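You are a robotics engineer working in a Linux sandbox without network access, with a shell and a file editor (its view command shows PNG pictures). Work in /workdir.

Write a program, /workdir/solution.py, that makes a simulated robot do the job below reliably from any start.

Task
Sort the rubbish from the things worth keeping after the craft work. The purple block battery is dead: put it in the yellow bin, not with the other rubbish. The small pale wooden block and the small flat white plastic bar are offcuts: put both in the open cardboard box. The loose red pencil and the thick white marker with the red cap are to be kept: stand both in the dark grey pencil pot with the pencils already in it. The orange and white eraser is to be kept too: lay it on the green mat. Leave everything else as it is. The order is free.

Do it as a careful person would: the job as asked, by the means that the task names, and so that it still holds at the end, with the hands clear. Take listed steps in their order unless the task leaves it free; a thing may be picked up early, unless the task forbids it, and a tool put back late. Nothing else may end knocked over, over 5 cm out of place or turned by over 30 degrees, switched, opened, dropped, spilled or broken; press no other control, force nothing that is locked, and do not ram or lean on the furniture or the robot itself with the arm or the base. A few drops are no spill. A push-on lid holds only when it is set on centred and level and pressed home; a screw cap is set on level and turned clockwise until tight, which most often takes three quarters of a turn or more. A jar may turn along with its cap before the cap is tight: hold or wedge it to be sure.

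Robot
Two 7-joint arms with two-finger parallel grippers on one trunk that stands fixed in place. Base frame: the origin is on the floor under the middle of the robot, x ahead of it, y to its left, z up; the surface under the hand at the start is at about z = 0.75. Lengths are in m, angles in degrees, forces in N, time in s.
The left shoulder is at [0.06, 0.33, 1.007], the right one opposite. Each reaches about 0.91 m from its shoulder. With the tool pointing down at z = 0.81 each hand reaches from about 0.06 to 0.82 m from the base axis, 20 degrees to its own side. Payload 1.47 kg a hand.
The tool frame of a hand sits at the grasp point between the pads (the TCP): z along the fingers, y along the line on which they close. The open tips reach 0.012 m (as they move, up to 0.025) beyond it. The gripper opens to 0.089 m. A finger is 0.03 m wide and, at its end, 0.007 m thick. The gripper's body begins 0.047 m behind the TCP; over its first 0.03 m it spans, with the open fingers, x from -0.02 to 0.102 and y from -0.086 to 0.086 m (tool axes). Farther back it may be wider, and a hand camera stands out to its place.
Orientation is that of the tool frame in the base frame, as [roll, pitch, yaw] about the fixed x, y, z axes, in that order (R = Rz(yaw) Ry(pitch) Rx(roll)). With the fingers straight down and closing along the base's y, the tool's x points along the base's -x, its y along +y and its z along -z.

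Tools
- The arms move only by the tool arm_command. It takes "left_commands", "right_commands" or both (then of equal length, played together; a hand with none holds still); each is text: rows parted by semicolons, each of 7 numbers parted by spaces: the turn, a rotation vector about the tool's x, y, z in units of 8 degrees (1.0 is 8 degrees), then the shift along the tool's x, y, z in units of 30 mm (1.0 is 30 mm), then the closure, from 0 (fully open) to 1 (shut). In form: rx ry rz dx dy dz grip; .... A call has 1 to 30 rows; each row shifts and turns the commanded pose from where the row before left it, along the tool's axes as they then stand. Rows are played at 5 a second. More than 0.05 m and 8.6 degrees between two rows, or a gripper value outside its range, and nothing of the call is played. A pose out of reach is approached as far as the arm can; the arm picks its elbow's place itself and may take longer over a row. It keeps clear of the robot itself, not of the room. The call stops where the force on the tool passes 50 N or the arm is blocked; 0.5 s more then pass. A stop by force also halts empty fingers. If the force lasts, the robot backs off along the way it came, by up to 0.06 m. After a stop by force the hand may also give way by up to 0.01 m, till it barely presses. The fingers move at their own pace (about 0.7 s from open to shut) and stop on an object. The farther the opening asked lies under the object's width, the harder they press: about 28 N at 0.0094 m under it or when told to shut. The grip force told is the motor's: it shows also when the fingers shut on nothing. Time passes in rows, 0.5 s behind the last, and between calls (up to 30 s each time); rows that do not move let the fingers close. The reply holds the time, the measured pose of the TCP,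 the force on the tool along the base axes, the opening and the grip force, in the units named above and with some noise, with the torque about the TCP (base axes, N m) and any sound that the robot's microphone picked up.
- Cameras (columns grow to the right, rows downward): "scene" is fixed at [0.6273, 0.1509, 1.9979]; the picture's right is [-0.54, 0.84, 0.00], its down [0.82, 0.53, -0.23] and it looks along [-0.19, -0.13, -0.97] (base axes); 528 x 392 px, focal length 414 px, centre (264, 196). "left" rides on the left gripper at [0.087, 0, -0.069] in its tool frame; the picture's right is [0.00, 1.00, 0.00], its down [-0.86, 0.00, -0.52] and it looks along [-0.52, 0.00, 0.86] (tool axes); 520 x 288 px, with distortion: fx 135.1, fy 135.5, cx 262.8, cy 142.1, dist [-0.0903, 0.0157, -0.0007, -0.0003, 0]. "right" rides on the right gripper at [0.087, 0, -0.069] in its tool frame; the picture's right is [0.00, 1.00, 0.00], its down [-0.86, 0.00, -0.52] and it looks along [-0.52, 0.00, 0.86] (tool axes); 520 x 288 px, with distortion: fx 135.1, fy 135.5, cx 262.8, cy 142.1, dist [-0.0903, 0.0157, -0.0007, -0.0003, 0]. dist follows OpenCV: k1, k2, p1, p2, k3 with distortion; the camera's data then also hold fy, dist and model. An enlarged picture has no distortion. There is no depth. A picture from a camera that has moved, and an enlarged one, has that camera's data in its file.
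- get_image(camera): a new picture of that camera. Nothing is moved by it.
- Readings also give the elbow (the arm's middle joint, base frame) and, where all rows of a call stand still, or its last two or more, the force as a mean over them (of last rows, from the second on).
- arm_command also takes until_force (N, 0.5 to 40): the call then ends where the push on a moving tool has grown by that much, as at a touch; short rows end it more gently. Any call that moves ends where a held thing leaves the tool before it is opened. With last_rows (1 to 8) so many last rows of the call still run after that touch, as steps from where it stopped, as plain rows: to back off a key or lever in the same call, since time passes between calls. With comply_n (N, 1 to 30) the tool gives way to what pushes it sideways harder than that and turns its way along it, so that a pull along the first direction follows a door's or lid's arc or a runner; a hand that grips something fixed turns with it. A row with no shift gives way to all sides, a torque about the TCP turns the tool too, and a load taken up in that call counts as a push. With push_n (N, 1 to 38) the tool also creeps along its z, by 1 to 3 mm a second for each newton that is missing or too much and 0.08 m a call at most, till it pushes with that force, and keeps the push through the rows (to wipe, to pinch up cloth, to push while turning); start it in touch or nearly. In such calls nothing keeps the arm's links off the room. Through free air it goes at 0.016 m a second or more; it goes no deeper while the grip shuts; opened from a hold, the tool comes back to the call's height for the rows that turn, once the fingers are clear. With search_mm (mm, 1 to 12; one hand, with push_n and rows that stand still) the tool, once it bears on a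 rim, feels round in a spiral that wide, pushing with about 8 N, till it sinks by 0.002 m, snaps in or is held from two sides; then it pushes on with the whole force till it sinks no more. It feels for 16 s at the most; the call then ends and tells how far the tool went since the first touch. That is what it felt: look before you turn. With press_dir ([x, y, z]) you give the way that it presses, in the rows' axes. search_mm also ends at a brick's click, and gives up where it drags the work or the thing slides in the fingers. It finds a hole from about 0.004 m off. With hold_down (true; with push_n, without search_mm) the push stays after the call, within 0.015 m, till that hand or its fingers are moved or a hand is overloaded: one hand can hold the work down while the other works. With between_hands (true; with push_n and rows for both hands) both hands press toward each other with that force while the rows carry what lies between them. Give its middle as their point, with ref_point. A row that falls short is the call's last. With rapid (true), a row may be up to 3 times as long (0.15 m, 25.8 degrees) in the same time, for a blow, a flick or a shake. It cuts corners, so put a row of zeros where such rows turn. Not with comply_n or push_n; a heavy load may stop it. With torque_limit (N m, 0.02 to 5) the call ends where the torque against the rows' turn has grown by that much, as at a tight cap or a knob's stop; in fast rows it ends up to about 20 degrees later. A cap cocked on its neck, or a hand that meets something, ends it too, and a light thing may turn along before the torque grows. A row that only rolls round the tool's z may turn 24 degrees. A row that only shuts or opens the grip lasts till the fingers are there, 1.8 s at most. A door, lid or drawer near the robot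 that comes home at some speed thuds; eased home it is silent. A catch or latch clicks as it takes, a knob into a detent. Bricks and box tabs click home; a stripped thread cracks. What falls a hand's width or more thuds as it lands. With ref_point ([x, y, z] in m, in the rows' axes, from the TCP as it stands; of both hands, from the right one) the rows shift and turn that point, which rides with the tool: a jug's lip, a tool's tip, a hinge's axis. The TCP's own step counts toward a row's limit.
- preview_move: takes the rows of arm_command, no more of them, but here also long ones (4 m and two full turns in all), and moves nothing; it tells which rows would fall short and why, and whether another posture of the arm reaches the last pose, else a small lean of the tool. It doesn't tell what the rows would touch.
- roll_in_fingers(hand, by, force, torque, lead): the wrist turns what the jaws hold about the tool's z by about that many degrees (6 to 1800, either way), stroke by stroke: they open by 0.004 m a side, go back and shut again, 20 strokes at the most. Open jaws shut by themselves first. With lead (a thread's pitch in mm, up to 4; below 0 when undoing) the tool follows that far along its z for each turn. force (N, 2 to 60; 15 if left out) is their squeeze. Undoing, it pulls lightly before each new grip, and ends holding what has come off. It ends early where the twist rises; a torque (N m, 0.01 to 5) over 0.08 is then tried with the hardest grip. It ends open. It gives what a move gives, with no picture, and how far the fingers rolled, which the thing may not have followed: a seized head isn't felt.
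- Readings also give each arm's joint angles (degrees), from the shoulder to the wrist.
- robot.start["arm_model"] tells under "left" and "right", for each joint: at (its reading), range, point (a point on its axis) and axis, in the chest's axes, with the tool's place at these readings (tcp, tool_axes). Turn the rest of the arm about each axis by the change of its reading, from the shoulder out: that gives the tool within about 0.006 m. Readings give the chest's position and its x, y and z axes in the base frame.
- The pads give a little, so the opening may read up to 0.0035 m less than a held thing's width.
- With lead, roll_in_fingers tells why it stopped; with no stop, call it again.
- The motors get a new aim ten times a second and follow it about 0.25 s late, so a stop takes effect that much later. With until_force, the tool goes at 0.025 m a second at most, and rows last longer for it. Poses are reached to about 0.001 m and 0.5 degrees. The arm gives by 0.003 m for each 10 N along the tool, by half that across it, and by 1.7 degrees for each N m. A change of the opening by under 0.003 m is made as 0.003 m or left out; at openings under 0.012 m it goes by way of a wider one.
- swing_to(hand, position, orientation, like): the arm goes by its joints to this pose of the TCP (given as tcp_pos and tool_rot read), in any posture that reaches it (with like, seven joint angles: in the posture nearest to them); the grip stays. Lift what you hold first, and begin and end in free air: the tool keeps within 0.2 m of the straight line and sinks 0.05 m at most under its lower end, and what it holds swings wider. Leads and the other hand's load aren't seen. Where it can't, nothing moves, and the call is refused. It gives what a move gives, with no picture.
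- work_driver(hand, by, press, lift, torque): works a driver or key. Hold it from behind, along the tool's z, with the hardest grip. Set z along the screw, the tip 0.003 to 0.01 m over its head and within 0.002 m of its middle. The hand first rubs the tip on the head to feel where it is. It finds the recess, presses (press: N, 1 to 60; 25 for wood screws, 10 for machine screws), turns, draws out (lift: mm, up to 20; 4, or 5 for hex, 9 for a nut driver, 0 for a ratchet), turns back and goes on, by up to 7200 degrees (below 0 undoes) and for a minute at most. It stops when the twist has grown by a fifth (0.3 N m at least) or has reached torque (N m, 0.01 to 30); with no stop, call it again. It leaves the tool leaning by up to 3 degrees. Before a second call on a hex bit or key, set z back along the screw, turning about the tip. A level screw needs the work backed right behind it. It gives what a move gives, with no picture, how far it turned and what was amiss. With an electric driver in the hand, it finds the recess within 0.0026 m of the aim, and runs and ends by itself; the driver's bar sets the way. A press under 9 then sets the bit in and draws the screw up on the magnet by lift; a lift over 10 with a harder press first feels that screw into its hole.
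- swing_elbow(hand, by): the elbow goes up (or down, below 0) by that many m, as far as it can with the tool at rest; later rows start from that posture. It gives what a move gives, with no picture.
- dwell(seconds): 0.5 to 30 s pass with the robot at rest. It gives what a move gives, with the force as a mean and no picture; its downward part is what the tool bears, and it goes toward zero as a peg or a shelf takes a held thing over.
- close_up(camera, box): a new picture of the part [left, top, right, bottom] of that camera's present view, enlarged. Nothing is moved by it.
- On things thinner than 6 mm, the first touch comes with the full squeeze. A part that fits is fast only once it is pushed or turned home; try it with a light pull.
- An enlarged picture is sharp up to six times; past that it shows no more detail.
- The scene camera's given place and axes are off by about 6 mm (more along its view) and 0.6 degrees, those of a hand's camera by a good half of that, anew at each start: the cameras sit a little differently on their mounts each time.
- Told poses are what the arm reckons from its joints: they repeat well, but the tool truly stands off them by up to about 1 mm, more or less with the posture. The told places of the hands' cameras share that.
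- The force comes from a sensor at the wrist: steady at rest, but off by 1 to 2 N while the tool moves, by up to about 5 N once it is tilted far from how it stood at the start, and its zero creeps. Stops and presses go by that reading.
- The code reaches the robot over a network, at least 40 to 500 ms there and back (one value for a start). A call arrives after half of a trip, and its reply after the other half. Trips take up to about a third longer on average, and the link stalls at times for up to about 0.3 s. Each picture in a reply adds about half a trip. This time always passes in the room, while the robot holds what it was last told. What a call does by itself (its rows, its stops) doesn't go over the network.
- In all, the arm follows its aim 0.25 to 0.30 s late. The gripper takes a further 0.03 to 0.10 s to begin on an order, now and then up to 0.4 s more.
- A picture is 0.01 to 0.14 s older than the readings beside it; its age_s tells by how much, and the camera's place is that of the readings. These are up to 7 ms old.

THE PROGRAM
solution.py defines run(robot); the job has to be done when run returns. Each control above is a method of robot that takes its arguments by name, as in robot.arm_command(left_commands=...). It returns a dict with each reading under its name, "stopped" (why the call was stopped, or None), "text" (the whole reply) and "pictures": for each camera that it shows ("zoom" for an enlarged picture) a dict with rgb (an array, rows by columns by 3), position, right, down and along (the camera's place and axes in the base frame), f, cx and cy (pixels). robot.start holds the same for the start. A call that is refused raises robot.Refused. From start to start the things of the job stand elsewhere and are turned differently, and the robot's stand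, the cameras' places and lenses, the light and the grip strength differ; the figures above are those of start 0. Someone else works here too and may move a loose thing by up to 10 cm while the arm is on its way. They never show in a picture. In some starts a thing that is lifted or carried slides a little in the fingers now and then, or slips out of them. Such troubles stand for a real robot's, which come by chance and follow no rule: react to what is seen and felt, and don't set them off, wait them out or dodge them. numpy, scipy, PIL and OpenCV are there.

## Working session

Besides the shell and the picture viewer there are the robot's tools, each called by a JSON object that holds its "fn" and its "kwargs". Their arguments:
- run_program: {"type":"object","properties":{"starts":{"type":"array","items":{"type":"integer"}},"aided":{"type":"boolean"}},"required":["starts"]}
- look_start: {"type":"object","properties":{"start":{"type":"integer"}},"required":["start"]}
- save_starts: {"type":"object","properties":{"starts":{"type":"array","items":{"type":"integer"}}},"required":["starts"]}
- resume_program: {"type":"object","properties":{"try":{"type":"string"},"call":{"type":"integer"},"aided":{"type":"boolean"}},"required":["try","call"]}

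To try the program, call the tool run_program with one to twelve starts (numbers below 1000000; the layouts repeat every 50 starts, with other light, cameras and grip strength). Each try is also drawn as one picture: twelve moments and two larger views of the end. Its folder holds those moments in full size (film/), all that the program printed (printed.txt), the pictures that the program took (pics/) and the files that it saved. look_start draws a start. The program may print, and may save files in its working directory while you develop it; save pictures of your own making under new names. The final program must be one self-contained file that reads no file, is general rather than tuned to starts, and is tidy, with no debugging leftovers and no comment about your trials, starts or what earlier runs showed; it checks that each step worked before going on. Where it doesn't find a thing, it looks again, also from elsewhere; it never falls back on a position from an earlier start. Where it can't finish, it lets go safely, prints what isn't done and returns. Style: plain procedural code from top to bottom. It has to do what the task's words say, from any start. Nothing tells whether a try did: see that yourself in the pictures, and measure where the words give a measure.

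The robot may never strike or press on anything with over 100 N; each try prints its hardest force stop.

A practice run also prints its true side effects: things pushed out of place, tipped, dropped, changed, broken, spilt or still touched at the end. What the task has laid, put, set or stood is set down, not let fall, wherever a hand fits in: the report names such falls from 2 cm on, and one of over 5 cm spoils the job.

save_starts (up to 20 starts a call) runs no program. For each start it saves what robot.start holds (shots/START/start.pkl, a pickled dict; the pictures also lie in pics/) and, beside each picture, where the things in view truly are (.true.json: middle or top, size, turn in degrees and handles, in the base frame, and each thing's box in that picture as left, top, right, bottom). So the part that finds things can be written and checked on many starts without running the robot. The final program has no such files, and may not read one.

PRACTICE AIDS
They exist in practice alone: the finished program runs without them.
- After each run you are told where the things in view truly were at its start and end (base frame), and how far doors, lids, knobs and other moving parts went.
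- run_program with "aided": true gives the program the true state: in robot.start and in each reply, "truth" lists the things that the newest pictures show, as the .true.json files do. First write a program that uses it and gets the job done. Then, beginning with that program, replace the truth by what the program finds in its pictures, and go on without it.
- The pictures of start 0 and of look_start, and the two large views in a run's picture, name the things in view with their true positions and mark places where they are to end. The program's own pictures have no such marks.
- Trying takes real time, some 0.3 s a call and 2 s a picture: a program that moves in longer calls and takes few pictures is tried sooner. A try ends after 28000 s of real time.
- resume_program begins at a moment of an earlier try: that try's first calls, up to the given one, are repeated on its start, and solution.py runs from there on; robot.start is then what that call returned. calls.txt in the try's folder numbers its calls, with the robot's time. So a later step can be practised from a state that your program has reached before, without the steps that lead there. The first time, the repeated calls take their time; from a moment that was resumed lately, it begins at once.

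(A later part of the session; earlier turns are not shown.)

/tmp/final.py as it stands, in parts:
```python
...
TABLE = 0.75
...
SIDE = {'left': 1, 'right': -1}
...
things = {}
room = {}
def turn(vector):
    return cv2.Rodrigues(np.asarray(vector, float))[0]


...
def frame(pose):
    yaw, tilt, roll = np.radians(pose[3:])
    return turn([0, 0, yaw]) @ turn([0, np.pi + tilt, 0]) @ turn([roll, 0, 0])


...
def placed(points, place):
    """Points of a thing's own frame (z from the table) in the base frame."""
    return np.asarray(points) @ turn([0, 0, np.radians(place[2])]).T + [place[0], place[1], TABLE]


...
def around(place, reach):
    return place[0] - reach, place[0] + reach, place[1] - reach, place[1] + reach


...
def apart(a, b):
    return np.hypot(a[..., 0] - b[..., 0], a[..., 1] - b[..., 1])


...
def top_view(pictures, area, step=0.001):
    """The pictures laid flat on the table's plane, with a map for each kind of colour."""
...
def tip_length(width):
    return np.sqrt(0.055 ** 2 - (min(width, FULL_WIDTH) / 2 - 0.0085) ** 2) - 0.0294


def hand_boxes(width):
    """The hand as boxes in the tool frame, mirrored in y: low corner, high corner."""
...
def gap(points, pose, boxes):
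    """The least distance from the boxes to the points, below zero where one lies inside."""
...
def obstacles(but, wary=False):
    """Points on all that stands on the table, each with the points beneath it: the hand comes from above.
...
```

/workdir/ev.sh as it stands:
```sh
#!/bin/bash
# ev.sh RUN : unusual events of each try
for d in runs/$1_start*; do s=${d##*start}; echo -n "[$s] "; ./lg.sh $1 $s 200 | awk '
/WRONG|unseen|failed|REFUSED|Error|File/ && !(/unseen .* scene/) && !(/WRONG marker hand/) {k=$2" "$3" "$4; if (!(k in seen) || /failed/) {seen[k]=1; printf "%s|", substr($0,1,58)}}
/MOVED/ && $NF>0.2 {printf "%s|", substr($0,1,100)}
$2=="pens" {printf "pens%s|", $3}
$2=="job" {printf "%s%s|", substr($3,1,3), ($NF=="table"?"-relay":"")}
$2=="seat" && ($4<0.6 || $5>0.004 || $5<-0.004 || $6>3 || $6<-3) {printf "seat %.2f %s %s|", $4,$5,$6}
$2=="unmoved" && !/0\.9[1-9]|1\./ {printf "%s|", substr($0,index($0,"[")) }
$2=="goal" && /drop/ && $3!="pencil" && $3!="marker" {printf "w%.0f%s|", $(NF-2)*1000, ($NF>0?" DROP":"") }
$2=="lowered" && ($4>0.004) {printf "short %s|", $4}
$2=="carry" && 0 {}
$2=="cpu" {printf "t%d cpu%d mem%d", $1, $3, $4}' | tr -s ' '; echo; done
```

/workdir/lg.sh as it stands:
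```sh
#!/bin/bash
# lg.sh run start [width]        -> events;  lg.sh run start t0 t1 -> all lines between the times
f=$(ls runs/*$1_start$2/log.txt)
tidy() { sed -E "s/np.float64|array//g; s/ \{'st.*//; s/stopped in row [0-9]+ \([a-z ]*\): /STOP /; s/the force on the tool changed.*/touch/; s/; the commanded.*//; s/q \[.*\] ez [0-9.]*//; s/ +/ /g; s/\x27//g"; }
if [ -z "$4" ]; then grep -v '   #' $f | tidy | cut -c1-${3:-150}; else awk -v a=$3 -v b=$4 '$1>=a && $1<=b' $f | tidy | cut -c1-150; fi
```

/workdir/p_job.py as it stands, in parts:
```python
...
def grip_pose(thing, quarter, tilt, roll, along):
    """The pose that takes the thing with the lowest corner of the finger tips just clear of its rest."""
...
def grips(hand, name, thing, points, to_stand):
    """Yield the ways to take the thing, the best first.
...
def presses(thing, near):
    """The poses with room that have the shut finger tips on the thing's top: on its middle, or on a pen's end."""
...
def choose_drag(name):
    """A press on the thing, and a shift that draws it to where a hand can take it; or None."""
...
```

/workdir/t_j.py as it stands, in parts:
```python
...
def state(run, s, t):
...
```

{"fn": "run_program", "kwargs": {"starts": [66,51,52,53,54,73], "aided": true}}

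```text
start 66: the program ran to its end; ended at 560 s after 279 calls; force stops 0; side effects: none; picture: runs/030_start66/film.png
truly, at the start (base frame, m): block battery middle [0.391, 0.068, 0.774], turned -107.0 degrees; used battery bin middle [0.367, -0.441, 0.812], turned -55.0 degrees; beech block middle [0.425, -0.112, 0.754], turned -156.0 degrees; open cardboard box middle [0.364, 0.536, 0.82], turned -74.0 degrees; acrylic bar middle [0.65, 0.25, 0.755], turned -90.0 degrees; eraser middle [0.316, -0.125, 0.756], turned 147.0 degrees; craft mat middle [0.816, 0.05, 0.751], turned -90.0 degrees; blunt pencil middle [0.313, 0.13, 0.753], turned 47.0 degrees; pencil pot middle [0.53, 0.1, 0.797], turned -90.0 degrees; marker pen middle [0.498, -0.027, 0.759], turned 23.0 degrees; pencil middle [0.518, 0.117, 0.831], turned 153.0 degrees; pencil middle [0.526, 0.082, 0.828], turned -76.0 degrees; pencil middle [0.517, 0.097, 0.82], turned -132.0 degrees; pencil middle [0.535, 0.115, 0.825], turned 107.0 degrees; pencil middle [0.545, 0.088, 0.83], turned -13.0 degrees; pencil middle [0.55, 0.102, 0.83], turned 38.0 degrees
truly, at the end (base frame, m): block battery middle [0.377, -0.454, 0.778], turned 125.0 degrees; used battery bin middle [0.367, -0.441, 0.812], turned -55.0 degrees; beech block middle [0.401, 0.556, 0.76], turned 45.0 degrees; open cardboard box middle [0.364, 0.536, 0.82], turned -74.0 degrees; acrylic bar middle [0.328, 0.527, 0.758], turned 15.0 degrees; eraser middle [0.65, 0.249, 0.759], turned 135.0 degrees; craft mat middle [0.816, 0.05, 0.751], turned -90.0 degrees; blunt pencil middle [0.508, 0.108, 0.823], turned -91.0 degrees; pencil pot middle [0.53, 0.1, 0.797], turned -90.0 degrees; marker pen middle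 [0.546, 0.115, 0.821], turned 57.0 degrees
truly, parts that move: shavings drawer slides from 0 (shut) to 48 (open) mm: -0 at the start, -0 to -0 on the way, -0 at the end; glue gun trigger slides from 0 (shut) to 10 (open) mm: -0 at the start, -0 to -0 on the way, -0 at the end

start 51: the program ran to its end; ended at 724 s after 304 calls; force stops 0; side effects: none; picture: runs/030_start51/film.png
truly, at the start (base frame, m): block battery middle [0.236, 0.021, 0.774], turned -33.0 degrees; used battery bin middle [0.332, -0.42, 0.812], turned -147.0 degrees; beech block middle [0.254, -0.161, 0.754], turned -166.0 degrees; open cardboard box middle [0.318, 0.535, 0.82], turned -109.0 degrees; acrylic bar middle [0.6, 0.25, 0.755], turned -90.0 degrees; eraser middle [0.379, 0.041, 0.756], turned -29.0 degrees; craft mat middle [0.766, 0.05, 0.751], turned -90.0 degrees; blunt pencil middle [0.33, 0.255, 0.753], turned 132.0 degrees; pencil pot middle [0.48, 0.1, 0.797], turned -90.0 degrees; marker pen middle [0.499, -0.106, 0.759], turned 65.0 degrees; pencil middle [0.468, 0.117, 0.831], turned 153.0 degrees; pencil middle [0.485, 0.115, 0.825], turned 107.0 degrees; pencil middle [0.467, 0.097, 0.82], turned -132.0 degrees; pencil middle [0.476, 0.082, 0.828], turned -76.0 degrees; pencil middle [0.5, 0.102, 0.83], turned 38.0 degrees; pencil middle [0.495, 0.088, 0.83], turned -13.0 degrees
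truly, at the end (base frame, m): block battery middle [0.35, -0.408, 0.778], turned -58.0 degrees; used battery bin middle [0.332, -0.42, 0.812], turned -147.0 degrees; beech block middle [0.355, 0.524, 0.76], turned -34.0 degrees; open cardboard box middle [0.318, 0.535, 0.82], turned -109.0 degrees; acrylic bar middle [0.282, 0.548, 0.758], turned -19.0 degrees; eraser middle [0.61, 0.211, 0.759], turned -45.0 degrees; craft mat middle [0.766, 0.05, 0.751], turned -90.0 degrees; blunt pencil middle [0.499, 0.116, 0.823], turned -131.0 degrees; pencil pot middle [0.48, 0.1, 0.797], turned -90.0 degrees; marker pen middle [0.461, 0.109, 0.821], turned 101.0 degrees
truly, parts that move: glue gun trigger slides from 0 (shut) to 10 (open) mm: -0 at the start, -0 to -0 on the way, -0 at the end; shavings drawer slides from 0 (shut) to 48 (open) mm: -0 at the start, -0 to -0 on the way, -0 at the end; tester button slides from 0 (shut) to 2 (open) mm: -0 at the start, -0 to -0 on the way, -0 at the end

start 52: the program ran to its end; ended at 599 s after 303 calls; force stops 0; side effects: none; picture: runs/030_start52/film.png
truly, at the start (base frame, m): block battery middle [0.458, -0.097, 0.774], turned 95.0 degrees; used battery bin middle [0.328, -0.382, 0.812], turned -175.0 degrees; beech block middle [0.403, -0.192, 0.754], turned -133.0 degrees; open cardboard box middle [0.385, 0.469, 0.82], turned -174.0 degrees; acrylic bar middle [0.65, 0.25, 0.755], turned -90.0 degrees; eraser middle [0.289, -0.05, 0.756], turned -113.0 degrees; craft mat middle [0.816, 0.05, 0.751], turned -90.0 degrees; blunt pencil middle [0.336, 0.097, 0.753], turned 133.0 degrees; pencil pot middle [0.53, 0.1, 0.797], turned -90.0 degrees; marker pen middle [0.51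, -0.16, 0.759], turned 22.0 degrees; pencil middle [0.518, 0.117, 0.831], turned 153.0 degrees; pencil middle [0.526, 0.082, 0.828], turned -76.0 degrees; pencil middle [0.517, 0.097, 0.82], turned -132.0 degrees; pencil middle [0.535, 0.115, 0.825], turned 107.0 degrees; pencil middle [0.545, 0.088, 0.83], turned -13.0 degrees; pencil middle [0.55, 0.102, 0.83], turned 38.0 degrees
truly, at the end (base frame, m): block battery middle [0.351, -0.382, 0.778], turned 95.0 degrees; used battery bin middle [0.328, -0.382, 0.813], turned -175.0 degrees; beech block middle [0.388, 0.436, 0.76], turned -85.0 degrees; open cardboard box middle [0.385, 0.469, 0.82], turned -174.0 degrees; acrylic bar middle [0.382, 0.505, 0.758], turned -85.0 degrees; eraser middle [0.65, 0.279, 0.759], turned -90.0 degrees; craft mat middle [0.816, 0.05, 0.751], turned -90.0 degrees; blunt pencil middle [0.51, 0.108, 0.823], turned -128.0 degrees; pencil pot middle [0.53, 0.1, 0.797], turned -90.0 degrees; marker pen middle [0.548, 0.115, 0.822], turned 136.0 degrees
truly, parts that move: shavings drawer slides from 0 (shut) to 48 (open) mm: -0 at the start, -0 to -0 on the way, -0 at the end; glue gun trigger slides from 0 (shut) to 10 (open) mm: -0 at the start, -0 to -0 on the way, -0 at the end

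start 53: the program ran to its end; ended at 621 s after 291 calls; force stops 0; side effects: none; picture: runs/030_start53/film.png
truly, at the start (base frame, m): block battery middle [0.385, 0.035, 0.774], turned 95.0 degrees; used battery bin middle [0.387, -0.424, 0.812], turned -159.0 degrees; beech block middle [0.485, 0.152, 0.754], turned 13.0 degrees; open cardboard box middle [0.396, 0.387, 0.82], turned 175.0 degrees; acrylic bar middle [0.65, 0.2, 0.755], turned -90.0 degrees; eraser middle [0.438, -0.169, 0.756], turned 56.0 degrees; craft mat middle [0.816, 0.0, 0.751], turned -90.0 degrees; blunt pencil middle [0.364, -0.025, 0.753], turned -174.0 degrees; pencil pot middle [0.53, 0.05, 0.797], turned -90.0 degrees; marker pen middle [0.549, -0.185, 0.759], turned -65.0 degrees; pencil middle [0.518, 0.067, 0.831], turned 153.0 degrees; pencil middle [0.535, 0.065, 0.825], turned 107.0 degrees; pencil middle [0.517, 0.047, 0.82], turned -132.0 degrees; pencil middle [0.526, 0.032, 0.828], turned -76.0 degrees; pencil middle [0.55, 0.052, 0.83], turned 38.0 degrees; pencil middle [0.545, 0.038, 0.83], turned -13.0 degrees
truly, at the end (base frame, m): block battery middle [0.409, -0.418, 0.778], turned 20.0 degrees; used battery bin middle [0.387, -0.424, 0.812], turned -159.0 degrees; beech block middle [0.396, 0.353, 0.76], turned 85.0 degrees; open cardboard box middle [0.396, 0.387, 0.82], turned 175.0 degrees; acrylic bar middle [0.402, 0.423, 0.758], turned -95.0 degrees; eraser middle [0.661, -0.06, 0.759], turned 45.0 degrees; craft mat middle [0.816, 0.0, 0.751], turned -90.0 degrees; blunt pencil middle [0.53, 0.052, 0.823], turned 74.0 degrees; pencil pot middle [0.532, 0.051, 0.797], turned -90.0 degrees; marker pen middle [0.549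, 0.065, 0.822], turned 129.0 degrees
truly, parts that move: shavings drawer slides from 0 (shut) to 48 (open) mm: -0 at the start, -0 to -0 on the way, -0 at the end; glue gun trigger slides from 0 (shut) to 10 (open) mm: -0 at the start, -0 to -0 on the way, -0 at the end; tester button slides from 0 (shut) to 2 (open) mm: -0 at the start, -0 to -0 on the way, -0 at the end

start 54: the program ran to its end; ended at 752 s after 337 calls; force stops 0; side effects: none; picture: runs/030_start54/film.png
truly, at the start (base frame, m): block battery middle [0.439, -0.033, 0.774], turned 163.0 degrees; used battery bin middle [0.402, -0.416, 0.812], turned -26.0 degrees; beech block middle [0.545, -0.168, 0.754], turned 80.0 degrees; open cardboard box middle [0.407, 0.303, 0.82], turned 6.0 degrees; acrylic bar middle [0.7, 0.2, 0.755], turned -90.0 degrees; eraser middle [0.357, -0.184, 0.756], turned -129.0 degrees; craft mat middle [0.866, 0.0, 0.751], turned -90.0 degrees; blunt pencil middle [0.359, 0.113, 0.753], turned -37.0 degrees; pencil pot middle [0.58, 0.05, 0.797], turned -90.0 degrees; marker pen middle [0.59, -0.15, 0.759], turned -90.0 degrees; pencil middle [0.568, 0.067, 0.831], turned 153.0 degrees; pencil middle [0.567, 0.047, 0.82], turned -132.0 degrees; pencil middle [0.576, 0.032, 0.828], turned -76.0 degrees; pencil middle [0.585, 0.065, 0.825], turned 107.0 degrees; pencil middle [0.595, 0.038, 0.83], turned -13.0 degrees; pencil middle [0.6, 0.052, 0.83], turned 38.0 degrees
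truly, at the end (base frame, m): block battery middle [0.42, -0.425, 0.778], turned 64.0 degrees; used battery bin middle [0.402, -0.416, 0.813], turned -26.0 degrees; beech block middle [0.408, 0.264, 0.76], turned -85.0 degrees; open cardboard box middle [0.407, 0.303, 0.82], turned 6.0 degrees; acrylic bar middle [0.4, 0.345, 0.758], turned -84.0 degrees; eraser middle [0.7, 0.239, 0.759], turned -90.0 degrees; craft mat middle [0.866, 0.0, 0.751], turned -90.0 degrees; blunt pencil middle [0.556, 0.059, 0.823], turned -80.0 degrees; pencil pot middle [0.58, 0.05, 0.797], turned -90.0 degrees; marker pen middle [0.596, 0.065, 0.821], turned -144.0 degrees
truly, parts that move: shavings drawer slides from 0 (shut) to 48 (open) mm: -0 at the start, -0 to -0 on the way, -0 at the end; glue gun trigger slides from 0 (shut) to 10 (open) mm: -0 at the start, -0 to -0 on the way, -0 at the end; spare switch button slides from 0 (shut) to 2 (open) mm: -0 at the start, -0 to -0 on the way, -0 at the end

start 73: the program ran to its end; ended at 657 s after 292 calls; force stops 0; side effects: none; picture: runs/030_start73/film.png
truly, at the start (base frame, m): block battery middle [0.429, -0.093, 0.774], turned -112.0 degrees; used battery bin middle [0.43, -0.454, 0.812], turned 0.0 degrees; beech block middle [0.412, -0.198, 0.754], turned -159.0 degrees; open cardboard box middle [0.42, 0.376, 0.82], turned 25.0 degrees; acrylic bar middle [0.7, 0.2, 0.755], turned -90.0 degrees; eraser middle [0.345, -0.06, 0.756], turned -12.0 degrees; craft mat middle [0.866, 0.0, 0.751], turned -90.0 degrees; blunt pencil middle [0.441, 0.02, 0.753], turned 119.0 degrees; pencil pot middle [0.58, 0.05, 0.797], turned -90.0 degrees; marker pen middle [0.582, -0.216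, 0.759], turned 126.0 degrees; pencil middle [0.568, 0.067, 0.831], turned 153.0 degrees; pencil middle [0.576, 0.032, 0.828], turned -76.0 degrees; pencil middle [0.567, 0.047, 0.82], turned -132.0 degrees; pencil middle [0.585, 0.065, 0.825], turned 107.0 degrees; pencil middle [0.595, 0.038, 0.83], turned -13.0 degrees; pencil middle [0.6, 0.052, 0.83], turned 38.0 degrees
truly, at the end (base frame, m): block battery middle [0.449, -0.455, 0.778], turned 180.0 degrees; used battery bin middle [0.43, -0.454, 0.812], turned 0.0 degrees; beech block middle [0.437, 0.34, 0.76], turned -65.0 degrees; open cardboard box middle [0.42, 0.376, 0.82], turned 25.0 degrees; acrylic bar middle [0.402, 0.415, 0.758], turned -65.0 degrees; eraser middle [0.708, 0.229, 0.759], turned 0.0 degrees; craft mat middle [0.866, 0.0, 0.751], turned -90.0 degrees; blunt pencil middle [0.559, 0.058, 0.823], turned -60.0 degrees; pencil pot middle [0.581, 0.051, 0.797], turned -90.0 degrees; marker pen middle [0.599, 0.066, 0.822], turned 137.0 degrees
truly, parts that move: shavings drawer slides from 0 (shut) to 48 (open) mm: -0 at the start, -0 to -0 on the way, -0 at the end; tester button slides from 0 (shut) to 2 (open) mm: -0 at the start, -0 to -0 on the way, -0 at the end; glue gun trigger slides from 0 (shut) to 10 (open) mm: -0 at the start, -0 to -0 on the way, -0 at the end
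```

```bash
cd /workdir; ./ev.sh 030; ./lg.sh 028 59 | grep -n -i "batt\|drag\|unseen" | head -40
```

```text
[51] pens7|bat|w30|bar|w27|blo| 284.7 WRONG block hand 0.72 [-3.7 -0.6 -2.7]|w24|short 0.0056|era|mar-relay|mar|pens8|pen-relay|pen|pens8|t705 cpu217 mem315
[52] pens6|bat|w30|bar|w26|blo|w22|era|mar-relay|mar|pens8|pen-relay|pen|seat 0.50 0 0|pens8|t589 cpu214 mem314
[53] pens6|bat|w30|bar|w26| 213.0 WRONG bar hand 1.00 [ 2.2 2.4 -1. ]|blo|[0. 0.8 0.84]|w23|era| 312.6 unseen eraser hand|era|mar-relay|mar| 470.8 WRONG pot hand 0.19 [2.7 1.5 0. ]|pens7|pen|seat 0.60 0 0|pens7|t609 cpu219 mem311
[54] pens6|bat|w30|bar|w27|blo|w16|era|mar-relay| 402.1 take failed marker [ 0.0004 -0.0004 -0.0002 0.0344 |mar-relay|mar|pens8|pen-relay|pen|pens8|t738 cpu389 mem328
[66] pens6|bat|w30|bar|w27| 198.8 WRONG bar hand 1.00 [-3.1 -0.7 -0.5]|blo|w-4 DROP|era|mar-relay|mar|pens7|pen|seat 0.83 0.0 -7.5|pens7|t548 cpu280 mem311
[73] pens6|bat|w30|bar|w27|blo|w26|era|mar|pens7|pen-relay|pen|pens7|t641 cpu211 mem326
3: 114.7 job battery right [ 0.3218 -0.145 0.8056 -103.7888 0. 0. ] (2, 0, 0) 0.04 bin
4: 144.3 grip battery dz -0.0003 width 0.0175
5: 148.3 failed on purpose battery [ 0.4334 -0.2711 0. ]
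6: 149.7 MOVED block battery [0.435, -0.271, 0.898] -141.0 -> [0.435, -0.271, 0.774] -145.0 0 hand 0.16
34: 619.1 unseen marker scene
51: 798.3 unseen marker scene
52: 798.3 unseen pencil scene
53: 884.8 drag bar left [ 0.5016 0.3645 0.7834 195. 30. 30. ] [-0.0087 -0.0492]
62:1011.8 drag block left [ 0.4273 0.3594 0.7866 195. 45. 30. ] [-0.025 -0.0433]
72:1110.0 unseen block scene
73:1110.0 unseen marker scene
74:1110.0 unseen pencil scene
76:1171.8 unseen block scene
77:1171.8 unseen marker scene
78:1171.8 unseen pencil scene
```

View /workdir/runs/030_start53/film.png

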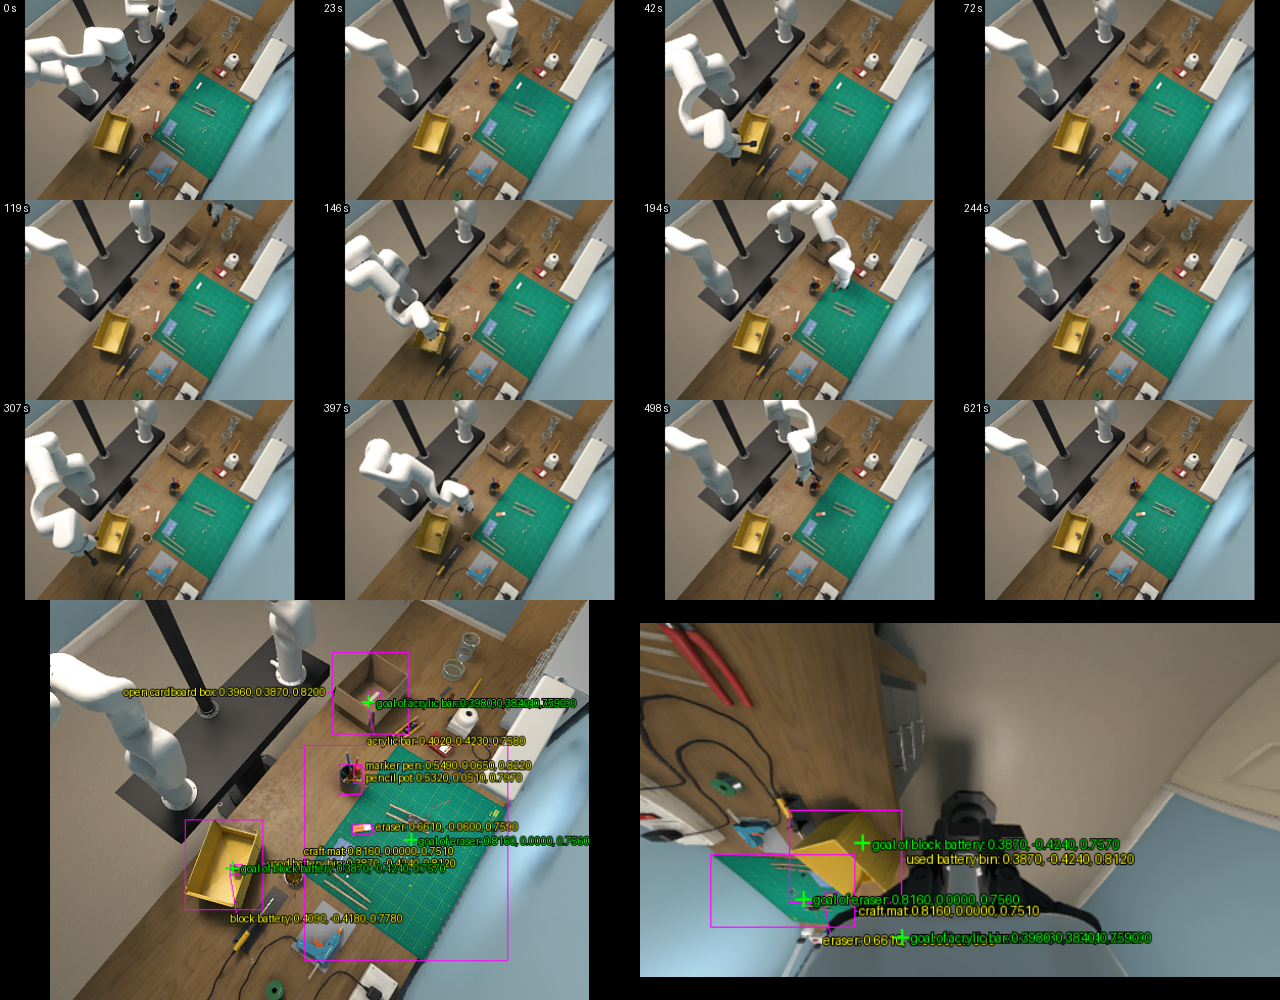

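```bash
cd /workdir; cat > t_bw.py <<'E'
from t_j import *
import time
for s,t in ((59,800),(70,800)):
    e=state('028',s,t)
    print(s,e['t'],{k:(v['place'].round(3),v.get('site')) for k,v in things.items()})
    print(e['T']['block battery'], e['T']['used battery bin'])
    for d in (0,0.4,0.7):
        room['daring']=d
        thing=things['battery']; points=obstacles('battery')
        near=points[apart(points,thing['place'])<0.35]
        t0=time.time()
        print(d,[next(grips(h,'battery',thing,points,False),None) is not None for h in SIDE], len(presses(thing,near)), choose_drag('battery') is not None, time.time()-t0)
        print(' local', ((thing['place']-things['bin']['place'])*[1,1,0])@turn([0,0,np.radians(things['bin']['place'][2])]), thing['size'])
E
python t_bw.py
```

```text
59 798.3 {'box': (array([  0.471,   0.517, 177.   ]), None), 'bin': (array([ 0.443, -0.41 , 18.376]), None), 'pot': (array([0.58 , 0.102, 0.   ]), None), 'eraser': (array([ 0.699,  0.292, 90.601]), 'mat'), 'battery': (array([ 0.434, -0.271, 31.039]), 'table'), 'bar': (array([  0.497,   0.372, 171.892]), 'table'), 'block': (array([ 0.43 ,  0.369, -1.959]), 'table')}
{'name': 'block battery', 'centre': [0.435, -0.271, 0.774], 'size': [0.026, 0.018, 0.049], 'yaw': -145.0, 'tilt': 0, 'foot_top_z': [0.75, 0.799]} {'name': 'used battery bin', 'centre': [0.442, -0.41, 0.812], 'size': [0.15, 0.235, 0.125], 'yaw': -161.0, 'tilt': 0, 'foot_top_z': [0.75, 0.875], 'handles': [[0.405, -0.302, 0.815]]}
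0 [False, False] 0 False 14.142432451248169
 local [0.036 0.135 0.   ] (0.026, 0.018, 0.049)
0.4 [False, False] 0 False 13.621592998504639
 local [0.036 0.135 0.   ] (0.026, 0.018, 0.049)
0.7 [False, False] 0 False 13.136759281158447
 local [0.036 0.135 0.   ] (0.026, 0.018, 0.049)
70 846.6 {'box': (array([  0.312,   0.554, 167.   ]), None), 'bin': (array([ 0.354, -0.418,  0.735]), None), 'pot': (array([0.481, 0.153, 0.   ]), None), 'eraser': (array([  0.61 ,   0.331, 314.881]), 'mat'), 'battery': (array([ 0.387, -0.283,  1.622]), 'table'), 'bar': (array([  0.315,   0.403, 146.253]), 'table')}
{'name': 'block battery', 'centre': [0.387, -0.284, 0.774], 'size': [0.026, 0.018, 0.049], 'yaw': 0.0, 'tilt': 0, 'foot_top_z': [0.75, 0.799]} {'name': 'used battery bin', 'centre': [0.355, -0.417, 0.812], 'size': [0.15, 0.235, 0.125], 'yaw': -179.0, 'tilt': 0, 'foot_top_z': [0.75, 0.875], 'handles': [[0.354, -0.303, 0.815]]}
0 [False, False] 0 False 13.6766037940979
 local [0.035 0.135 0.   ] (0.026, 0.018, 0.049)
0.4 [False, False] 0 False 12.36183476448059
 local [0.035 0.135 0.   ] (0.026, 0.018, 0.049)
0.7 [False, False] 0 False 13.381530523300171
 local [0.035 0.135 0.   ] (0.026, 0.018, 0.049)
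```

```bash
cd /workdir; cat > t_bw.py <<'E'
from t_j import *
import matplotlib; matplotlib.use('Agg')
import matplotlib.pyplot as plt
fig,ax=plt.subplots(2,2,figsize=(12,10))
for k,(s,t) in enumerate(((59,800),(70,800))):
    e=state('028',s,t)
    thing=things['battery']; points=obstacles('battery')
    near=points[apart(points,thing['place'])<0.2]
    near=near[np.argsort(near[:,2])]
    c=ax[0,k].scatter(near[:,0],near[:,1],c=near[:,2]-TABLE,s=6); plt.colorbar(c); ax[0,k].plot(*thing['place'][:2],'rx'); ax[0,k].set_aspect(1)
    v=top_view(e['pic'],around(thing['place'],0.2))
    print([ (a,getattr(b,'shape',None)) for a,b in v.items()])
    ax[1,k].imshow(np.clip(v['rgb'].transpose(1,0,2)/255,0,1),origin='lower')
plt.tight_layout(); plt.savefig('pics/bw.png',dpi=80)
E
python t_bw.py; cat p_see.py
```

```text
# ---------------------------------------------------------------- looking about

def calibrate(robot):
    """Let all three cameras look at the same table, to find how they are mounted. True if that worked."""
    cameras.update({name: dict(fix=np.zeros(6)) for name in ('scene', *SIDE)})
    views = []
    park(robot)
    for hand, side in SIDE.items():
        for x, y, z, yaw, tilt in ((0.44, 0.08, 1, 10, 0), (0.5, 0.08, 1.05, 90, 15),
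                                   (0.5, 0.05, 1, 170, 0), (0.46, 0.1, 1, 230, -15)):
            travel(robot, hand, np.array([x, y * side, z, yaw * side, tilt, 0]))
            views.append(enlarged(robot, hand, (135, 20), (390, 160)))
        park(robot)
    tiles = scene_tiles(robot, WORK_AREA)
    agreed = fit_mounts(tiles, views)
    wood = top_view([mounted(tile, cameras['scene']['fix']) for tile in tiles], (0.1, 0.42, -0.15, 0.15))['brown'].mean(1)
    room['edge'] = 0.12 + 0.001 * np.argmax(np.convolve(wood, [1] * 20 + [-1] * 20, 'valid'))
    return agreed


def look_at(robot, hand, target, eye, reach):
    """A list with a picture of the target's surroundings, from the hand's camera at the eye point; empty if out of reach."""
    options = []
    for yaw in range(0, 360, 30):
        tilt = 15 - np.degrees(np.arctan2((target - eye) @ heading(yaw), eye[2] - target[2]))
        pose = np.array([0, 0, 0, yaw, tilt, 0])
        pose[:3] = eye - frame(pose) @ [0.087, 0, -0.069]
        swing = abs(nearest_turn(yaw - arms[hand]['pose'][3], 0))
        options.append(dict(pose=pose, worth=-2e-5 * swing - 1e-4 * abs(tilt - 15)))
    for option in easy(hand, options, np.zeros((0, 3)), HIGH):
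        park(robot, [other for other in SIDE if other != hand])
        arms[hand]['grip'] = 0
        travel(robot, hand, option['pose'])
        return shoot(robot, hand, target + ring(reach, 0))
    return []


def nearest_hand(place):
    return min(SIDE, key=lambda hand: apart(place, arms[hand]['shoulder']))


def container_at(place):
    """The name of the container that the place lies in, or None."""
    for name, (_, rim, _) in CONTAINERS.items():
        if name in things:
            centre = things[name]['place']
            if all(abs((place - centre) @ heading(centre[2] + 90 * k)) < rim[k] / 2 for k in (0, 1)):
                return name
    return None


def behind_wall(view, thing):
    """True if a container's wall stands between the camera and the place: what shows there is that wall."""
    height = thing['size'][2]
    at_rim = thing['place'] + (view['eye'] - thing['place']) * (0.125 - height) / (view['eye'][2] - TABLE - height)
    return container_at(at_rim * [1, 1, 0]) != container_at(thing['place'])


def is_decoy(name, thing):
    """True for a look-alike: one that a close look refused, or that lay there while the thing itself lay elsewhere."""
    place = thing['place']
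    if any(other == name and apart(place, at) < 0.015 for other, at in room['decoys']):
        return True
    return (name in room['origins'] and apart(place, room['origins'][name]) > 0.03 and not container_at(place)
            and any(old['rating'] > 0.6 * thing['rating'] and apart(old['place'], place) < 0.02
                    for old in locate(top_view(room['first pictures'], around(place, 0.16)), name, around(place, 0.06))))


def spot(view, name, area):
    """Note the thing where the view shows it best. True if it does show it."""
    found = locate(view, name, area)
    if name in things:
        yaw, period = things[name]['place'][2], 360 if name in PEN_HOLD else 180
        found.sort(key=lambda fit: -fit['rating'] * (1.7 if abs(nearest_turn(fit['place'][2] - yaw, 0, period)) < 25 else 1))
    LOG('   # spot', name, 'hand' if view['eye'][2] < 1.5 else 'scene', *['%.2f %s' % (t['rating'], t['place'].round(3)) for t in found[:1]])
    for thing in found:
        container = container_at(thing['place']) if name in HOME else None
        least = LEAST_RATING[name] * (0.3 if (name, container) == ('battery', 'bin') else 1)
        if thing['rating'] > least and not (name in HOME and (behind_wall(view, thing) or is_decoy(name, thing))):
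            if name in HOME:
                beside = placed(outline(thing['size'][0] + 0.02, thing['size'][1] + 0.03, 0), thing['place'])
                green = sample(view['green'], project(view, beside)[None]).mean()
                thing.update(site=container or ('mat' if green > 0.75 else 'table'),
                             base=FLOOR if green > 0.35 or container else TABLE)
            things[name] = thing
            return True
    return False


def read_room(view):
    """Note the unknown things on the table (taken to be as high as wide), and the room on the mat and the bare top."""
    step, shape = view['step'], view['seen'].shape
    tall, small = np.zeros((2, *shape), np.uint8)
    for name, thing in things.items():
        if name in CONTAINERS:
            points = corners(name)
        elif name == 'pot':
            points = np.vstack([ring(0.036, 0), ring(0.062, 0.15)])
        else:
            points = np.vstack([outline(*thing['size'][:2], z, 1) for z in (0, thing['size'][2])])
        hull = cv2.convexHull(project(view, placed(points, thing['place'])).astype(np.int32))
        cv2.fillConvexPoly(small if name in HOME else tall, hull, 1)
    tall, small = (cv2.dilate(mask, np.ones((round(0.016 / step),) * 2)) > 0 for mask in (tall, small))
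    bare, green = (cv2.medianBlur((view[colour] > 0.4).astype(np.uint8), 7) > 0 for colour in ('bare', 'green'))
    points = grid(*view['area'], step, TABLE)
    table = view['seen'] & ~tall & (points[..., 0] > room['edge'] + 0.012)

    def depth(mask):
        return cv2.distanceTransform(np.pad(mask & table, 1).astype(np.uint8), cv2.DIST_L2, 3)[1:-1, 1:-1] * step

    inner = depth(~bare & ~small)
    height = np.minimum(2 * cv2.dilate(inner, np.ones((round(0.04 / step),) * 2)), 0.06)
    room['clutter'] = (points[::6, ::6] + height[::6, ::6, None] * [0, 0, 1])[inner[::6, ::6] > 0.001]
    room['spots'] = (points[::10, ::10] + green[::10, ::10, None] * [0, 0, FLOOR - TABLE]).reshape(-1, 3)
    room['mat'] = depth(green)[::10, ::10].ravel()
    room['top'] = np.maximum(room['mat'], depth((bare | small) & ~green)[::10, ::10].ravel())


def survey(robot, names):
    """Find the containers and the named things with the scene camera. What it doesn't show is forgotten."""
    park(robot)
    tiles = scene_tiles(robot, WORK_AREA)
    sides = [shoot(robot, 'scene', placed(ring(0.2, 0.1), [0.38, 0.45 * side, 0])) for side in SIDE.values()]
    room['pictures'] = tiles[:-1] + sum(sides, []) + tiles[-1:]
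    room.setdefault('first pictures', room['pictures'])
    SAVE('survey', names, room['pictures'])
    for name, (shown, area) in STANDING_AREAS.items():
        before = things.get(name)
        seen = spot(top_view(room['pictures'], shown), name, area)
        if seen and before and apart(before['place'], things[name]['place']) < 0.012:
            things[name] = before
    view = top_view(room['pictures'], (0.14, 0.82, -0.62, 0.58))
    for name in names:
        things.pop(name, None)
        if spot(view, name, (0.18, 0.78, -0.6, 0.55)) and things[name]['site'] in CONTAINERS:
            del things[name]
    read_room(view)


def unmoved(robot, name):
    """True if the scene camera shows a corner of the container's rim just as the last survey did."""
    place, (_, rim, height) = things[name]['place'], CONTAINERS[name]
    pictures, scores = shoot(robot, 'scene', placed(ring(0.2, height), place)), [0]
    SAVE('unmoved', name, pictures, before=room['pictures'])
    for corner in placed(outline(*rim, height, 1), place):
        points = grid(*around(corner, 0.06), 0.0015, corner[2])
        (now, _), (before, seen) = flatten(pictures, points), flatten(room['pictures'], points)
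        match = cv2.matchTemplate(before, now[16:-16, 16:-16], cv2.TM_CCOEFF_NORMED)
        if seen.all() and match[15:18, 15:18].max() == match.max():
            scores.append(match.max())
    LOG('unmoved', name, np.round(scores, 2))
    return max(scores) > 0.9


def look_closely(robot, hand, name, reach):
    """Find the thing anew with the hand's camera, near where it was. True if it is there."""
    thing = things[name]
    height = CONTAINERS[name][2] if name in CONTAINERS else thing['size'][2]
    pictures = shoot(robot, hand, placed(ring(reach, height), thing['place']))
    SAVE('look', name, pictures)
    if not pictures:
        return False
    lowered = dict(pictures[0], eye=pictures[0]['eye'] - [0, 0, thing.get('base', TABLE) - TABLE])
    view = hand_view(lowered, thing['place'], height, reach)
    return any(spot(view, name, around(thing['place'], near)) for near in ([0.002] if name == 'pot' else []) + [reach / 2])


def hand_view(picture, place, height, reach):
    """The top view of what a hand's picture shows round the place, at that height over the table."""
    gain = (picture['eye'][2] - TABLE) / (picture['eye'][2] - TABLE - height)
    middle = picture['eye'][:2] + (place[:2] - picture['eye'][:2]) * gain
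    return top_view([picture], around(middle, (reach + 0.02) * gain), 0.001 if reach * gain > 0.15 else 0.0007)


def hidden_pencils(pens):
    """Pencils don't leave the pot: as many of those seen before as are missing now, the least like those found."""
    now, before = ([pen for pen in some if pen[2] < 0.005] for some in (pens, room['pens']))
    before.sort(key=lambda old: min([1] + [apart(old[0], new[0]) + 2 * apart(old[1], new[1]) for new in now]))
    return before[len(now):]


def inspect_pot(robot):
    """Look into the pot from three sides, for its place and the pens in it."""
    place = things['pot']['place']
    target = np.r_[place[:2], TABLE + POT_HEIGHT + 0.02]
    pictures = sum((look_at(robot, nearest_hand(place), target, target + eye, 0.09)
                    for eye in ring(0.065, 0.21, 3) * [-1, 1, 1]), [])
    SAVE('pot', 'pot', pictures)
    if pictures:
        place = fit_rim([hand_view(picture, place, POT_HEIGHT, 0.07) for picture in pictures], place)
        pens = [(foot - place, top - place, radius) for foot, top, radius in find_pens(pictures, place)]
        things['pot'].update(place=place, pens=pens + hidden_pencils(pens))
        room['pens'] = things['pot']['pens']


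def pen_points(load, slide, swing, along, out):
    """Points of the held pen in the tool frame, once it has slid and swung in the fingers."""
    hold = PEN_HOLD[load['name']]
    axis, _, face_up = frame([0, 0, 0, 0, load['tilt'] + swing, 0])
    pivot = load['centre'] + hold * frame([0, 0, 0, 0, load['tilt'], 0])[0]
    return pivot + np.multiply.outer(along + slide - hold, axis) + out * face_up


def pen_shift(robot, hand, load):
    """How far the held pen has slid and swung in the fingers, by the ends of its red parts; None if it hasn't."""
    name, arm, radius = load['name'], arms[hand], load['size'][2] / 2
    bounds = np.vstack([pen_points(load, 0, swing, np.array([-0.09, 0.09]), 0) + [0, swing / 1000, 0]
                        for swing in (-30, 30)])
    for picture in shoot(robot, hand, arm['pose'][:3] + bounds @ arm['axes'].T):
        SAVE('seat', name, [picture], load=load, pose=arm['pose'], axes=arm['axes'])
        _, red, blue = chroma(blur(picture['rgb'], 0.7))
        red = ramp(red - cameras[hand]['wood'][0], 0.1, 0.45) * ramp(blue, -0.45, -0.25)
        edges, signs = np.array(RED_EDGES[name]).T
        along = edges[:, None, None] + signs[:, None, None] * np.outer([1, -1], [0.0005, 0.002, 0.004, 0.006])
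        slides = np.arange(-0.02, 0.0201, 0.0005) if len(edges) > 1 else [0]
        ways = np.array([(slide, swing) for slide in slides for swing in np.arange(-30, 30.1, 0.5)])
        points = np.array([pen_points(load, *way, along.ravel(), radius) for way in ways])
        on, left, right = (sample(red, project(picture, arm['pose'][:3] + (points + [0, y, 0]) @ arm['axes'].T))
                           for y in (0, radius + 0.003, -radius - 0.003))
        shares = np.maximum(0, on - np.maximum(left, right)).reshape(len(ways), -1, 2, 4).mean(3)
        ratings = (shares[..., 0] - shares[..., 1]).mean(1)
        small = (np.abs(ways) < [0.006, 4.5]).all(1)
        LOG('seat', name, ratings.max(), *(ways[ratings.argmax()] if ratings.max() > max(0.6, ratings[small].max() + 0.25) else [0, 0]), ratings[small].max(), *ways[ratings.argmax()])
        if ratings.max() > max(0.6, ratings[small].max() + 0.25):
            return ways[ratings.argmax()]
    return None


def seat(robot, hand, load):
    """The load as the held pen sits now. A shift counts only if it shows against two backgrounds."""
    first, pose = pen_shift(robot, hand, load), arms[hand]['pose']
    if first is None:
        return load
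    move(robot, hand, [pose + np.r_[0.05 * heading(pose[3] + 90), 0, 0, 0]])
    second = pen_shift(robot, hand, load)
    move(robot, hand, [pose])
    if second is None or (np.abs(second - first) > [0.004, 4]).any():
        return load
    return dict(load, tilt=load['tilt'] + second[1], centre=pen_points(load, *second, 0, 0))


def confirm(robot, name):
    """Look at the thing from above with a hand's camera. True if it is there; else it was a look-alike."""
    place = things[name]['place']
    target = np.r_[place[:2], TABLE]
    for picture in look_at(robot, nearest_hand(place), target, target + [-0.05, 0, 0.3], 0.12):
        SAVE('search', name, [picture])
        if spot(hand_view(picture, place, 0, 0.12), name, around(place, 0.06)):
            return True
    room['decoys'].append((name, place))
    return False


def search(robot, name):
    """Look for the thing with the hands' cameras: in the containers, then all over the table."""
    places = [things[other]['place'] for other in sorted(CONTAINERS, key=lambda other: other != HOME.get(name))
              if other in things]
    places += [np.array([x, y, 0]) for y in (0, 0.22, -0.22, 0.46, -0.46) for x in (0.34, 0.58)]
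    for place in places:
        target = np.r_[place[:2], TABLE]
        for picture in look_at(robot, nearest_hand(place), target, target + [0, 0, 0.36], 0.2 if name in HOME else 0.4):
            SAVE('search', name, [picture])
            if spot(hand_view(picture, place, 0, 0.2 if name in HOME else 0.4), name, around(place, 0.14)):
                return True
    return False

Traceback (most recent call last):
  File "/workdir/t_bw.py", line 2, in <module>
    import matplotlib; matplotlib.use('Agg')
    ^^^^^^^^^^^^^^^^^
ModuleNotFoundError: No module named 'matplotlib'
```

```bash
cd /workdir; cat > t_bw.py <<'E'
from t_j import *
for k,(s,t) in enumerate(((59,800),(70,800))):
    e=state('028',s,t)
    thing=things['battery']; points=obstacles('battery')
    near=points[apart(points,thing['place'])<0.035]
    print(thing['place'], len(near), near[:,2].max()-TABLE)
    c=room['clutter']; c=c[apart(c,thing['place'])<0.06]; print('clutter',len(c), (c-[*thing['place'][:2],TABLE]).round(3)[:10])
    near=points[apart(points,thing['place'])<0.35]
    top = placed([0, 0, thing['base'] + 0.049 - TABLE], thing['place'])
    best=[]
    for yaw, tilt, roll in product(range(0, 360, 15), range(-45, 46, 15), range(-30, 31, 15)):
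        pose = np.r_[top, yaw, tilt, roll]
        pose[:3] -= frame(pose) @ [-0.015 * np.sign(tilt), 0.005 * np.sign(roll), tip_length(0)]
        best.append((round(gap(near, pose, hand_boxes(0)),4),yaw,tilt,roll))
    print(sorted(best)[::-1][:5])
    best=[]
    for q,tilt,roll,sh in product(range(4),(0,15,-15,30,-30,45,-45),(0,7,-7,14,-14,21,-21),(0,0.006,-0.006,0.012,-0.012)):
        pose,across=grip_pose(thing,q,tilt,roll,sh-0.008*np.sign(tilt))
        best.append((round(gap(near,pose,hand_boxes(across+0.012)),4),q,tilt,roll,sh))
    print(sorted(best)[::-1][:8])
E
python t_bw.py
```

```text
[ 0.434 -0.271 31.039] 156 0.125
clutter 0 []
[(np.float64(0.004), 210, -45, -30), (np.float64(0.004), 30, 45, 30), (np.float64(0.0038), 195, 15, -30), (np.float64(0.0038), 15, -15, 30), (np.float64(0.0037), 195, 0, -30)]
[(np.float64(0.001), 3, 0, 21, -0.012), (np.float64(0.0006), 3, -45, 14, -0.012), (np.float64(0.0006), 1, 45, -14, 0.012), (np.float64(0.0005), 3, -45, 21, -0.012), (np.float64(0.0005), 1, 45, -21, 0.012), (np.float64(-0.0004), 3, -45, 7, -0.012), (np.float64(-0.0004), 3, -45, 0, -0.012), (np.float64(-0.0004), 1, 45, 0, 0.012)]
[ 0.387 -0.283  1.622] 158 0.125
clutter 4 [[ 0.023 -0.007  0.006]
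 [ 0.023 -0.001  0.006]
 [ 0.047 -0.037  0.008]
 [ 0.047 -0.031  0.008]]
[(np.float64(0.0037), 180, 0, -30), (np.float64(0.0037), 0, 0, 30), (np.float64(0.0036), 345, -45, 30), (np.float64(0.0036), 165, 45, -30), (np.float64(0.0034), 180, 15, -30)]
[(np.float64(0.0037), 3, 0, 14, -0.012), (np.float64(0.0035), 3, 0, 7, -0.012), (np.float64(0.0034), 3, 0, 0, -0.012), (np.float64(0.0034), 1, 0, 0, 0.012), (np.float64(0.0032), 3, 0, -7, -0.012), (np.float64(0.0032), 1, 0, 7, 0.012), (np.float64(0.0026), 3, 0, 21, -0.012), (np.float64(0.0025), 3, -45, 7, -0.012)]
```

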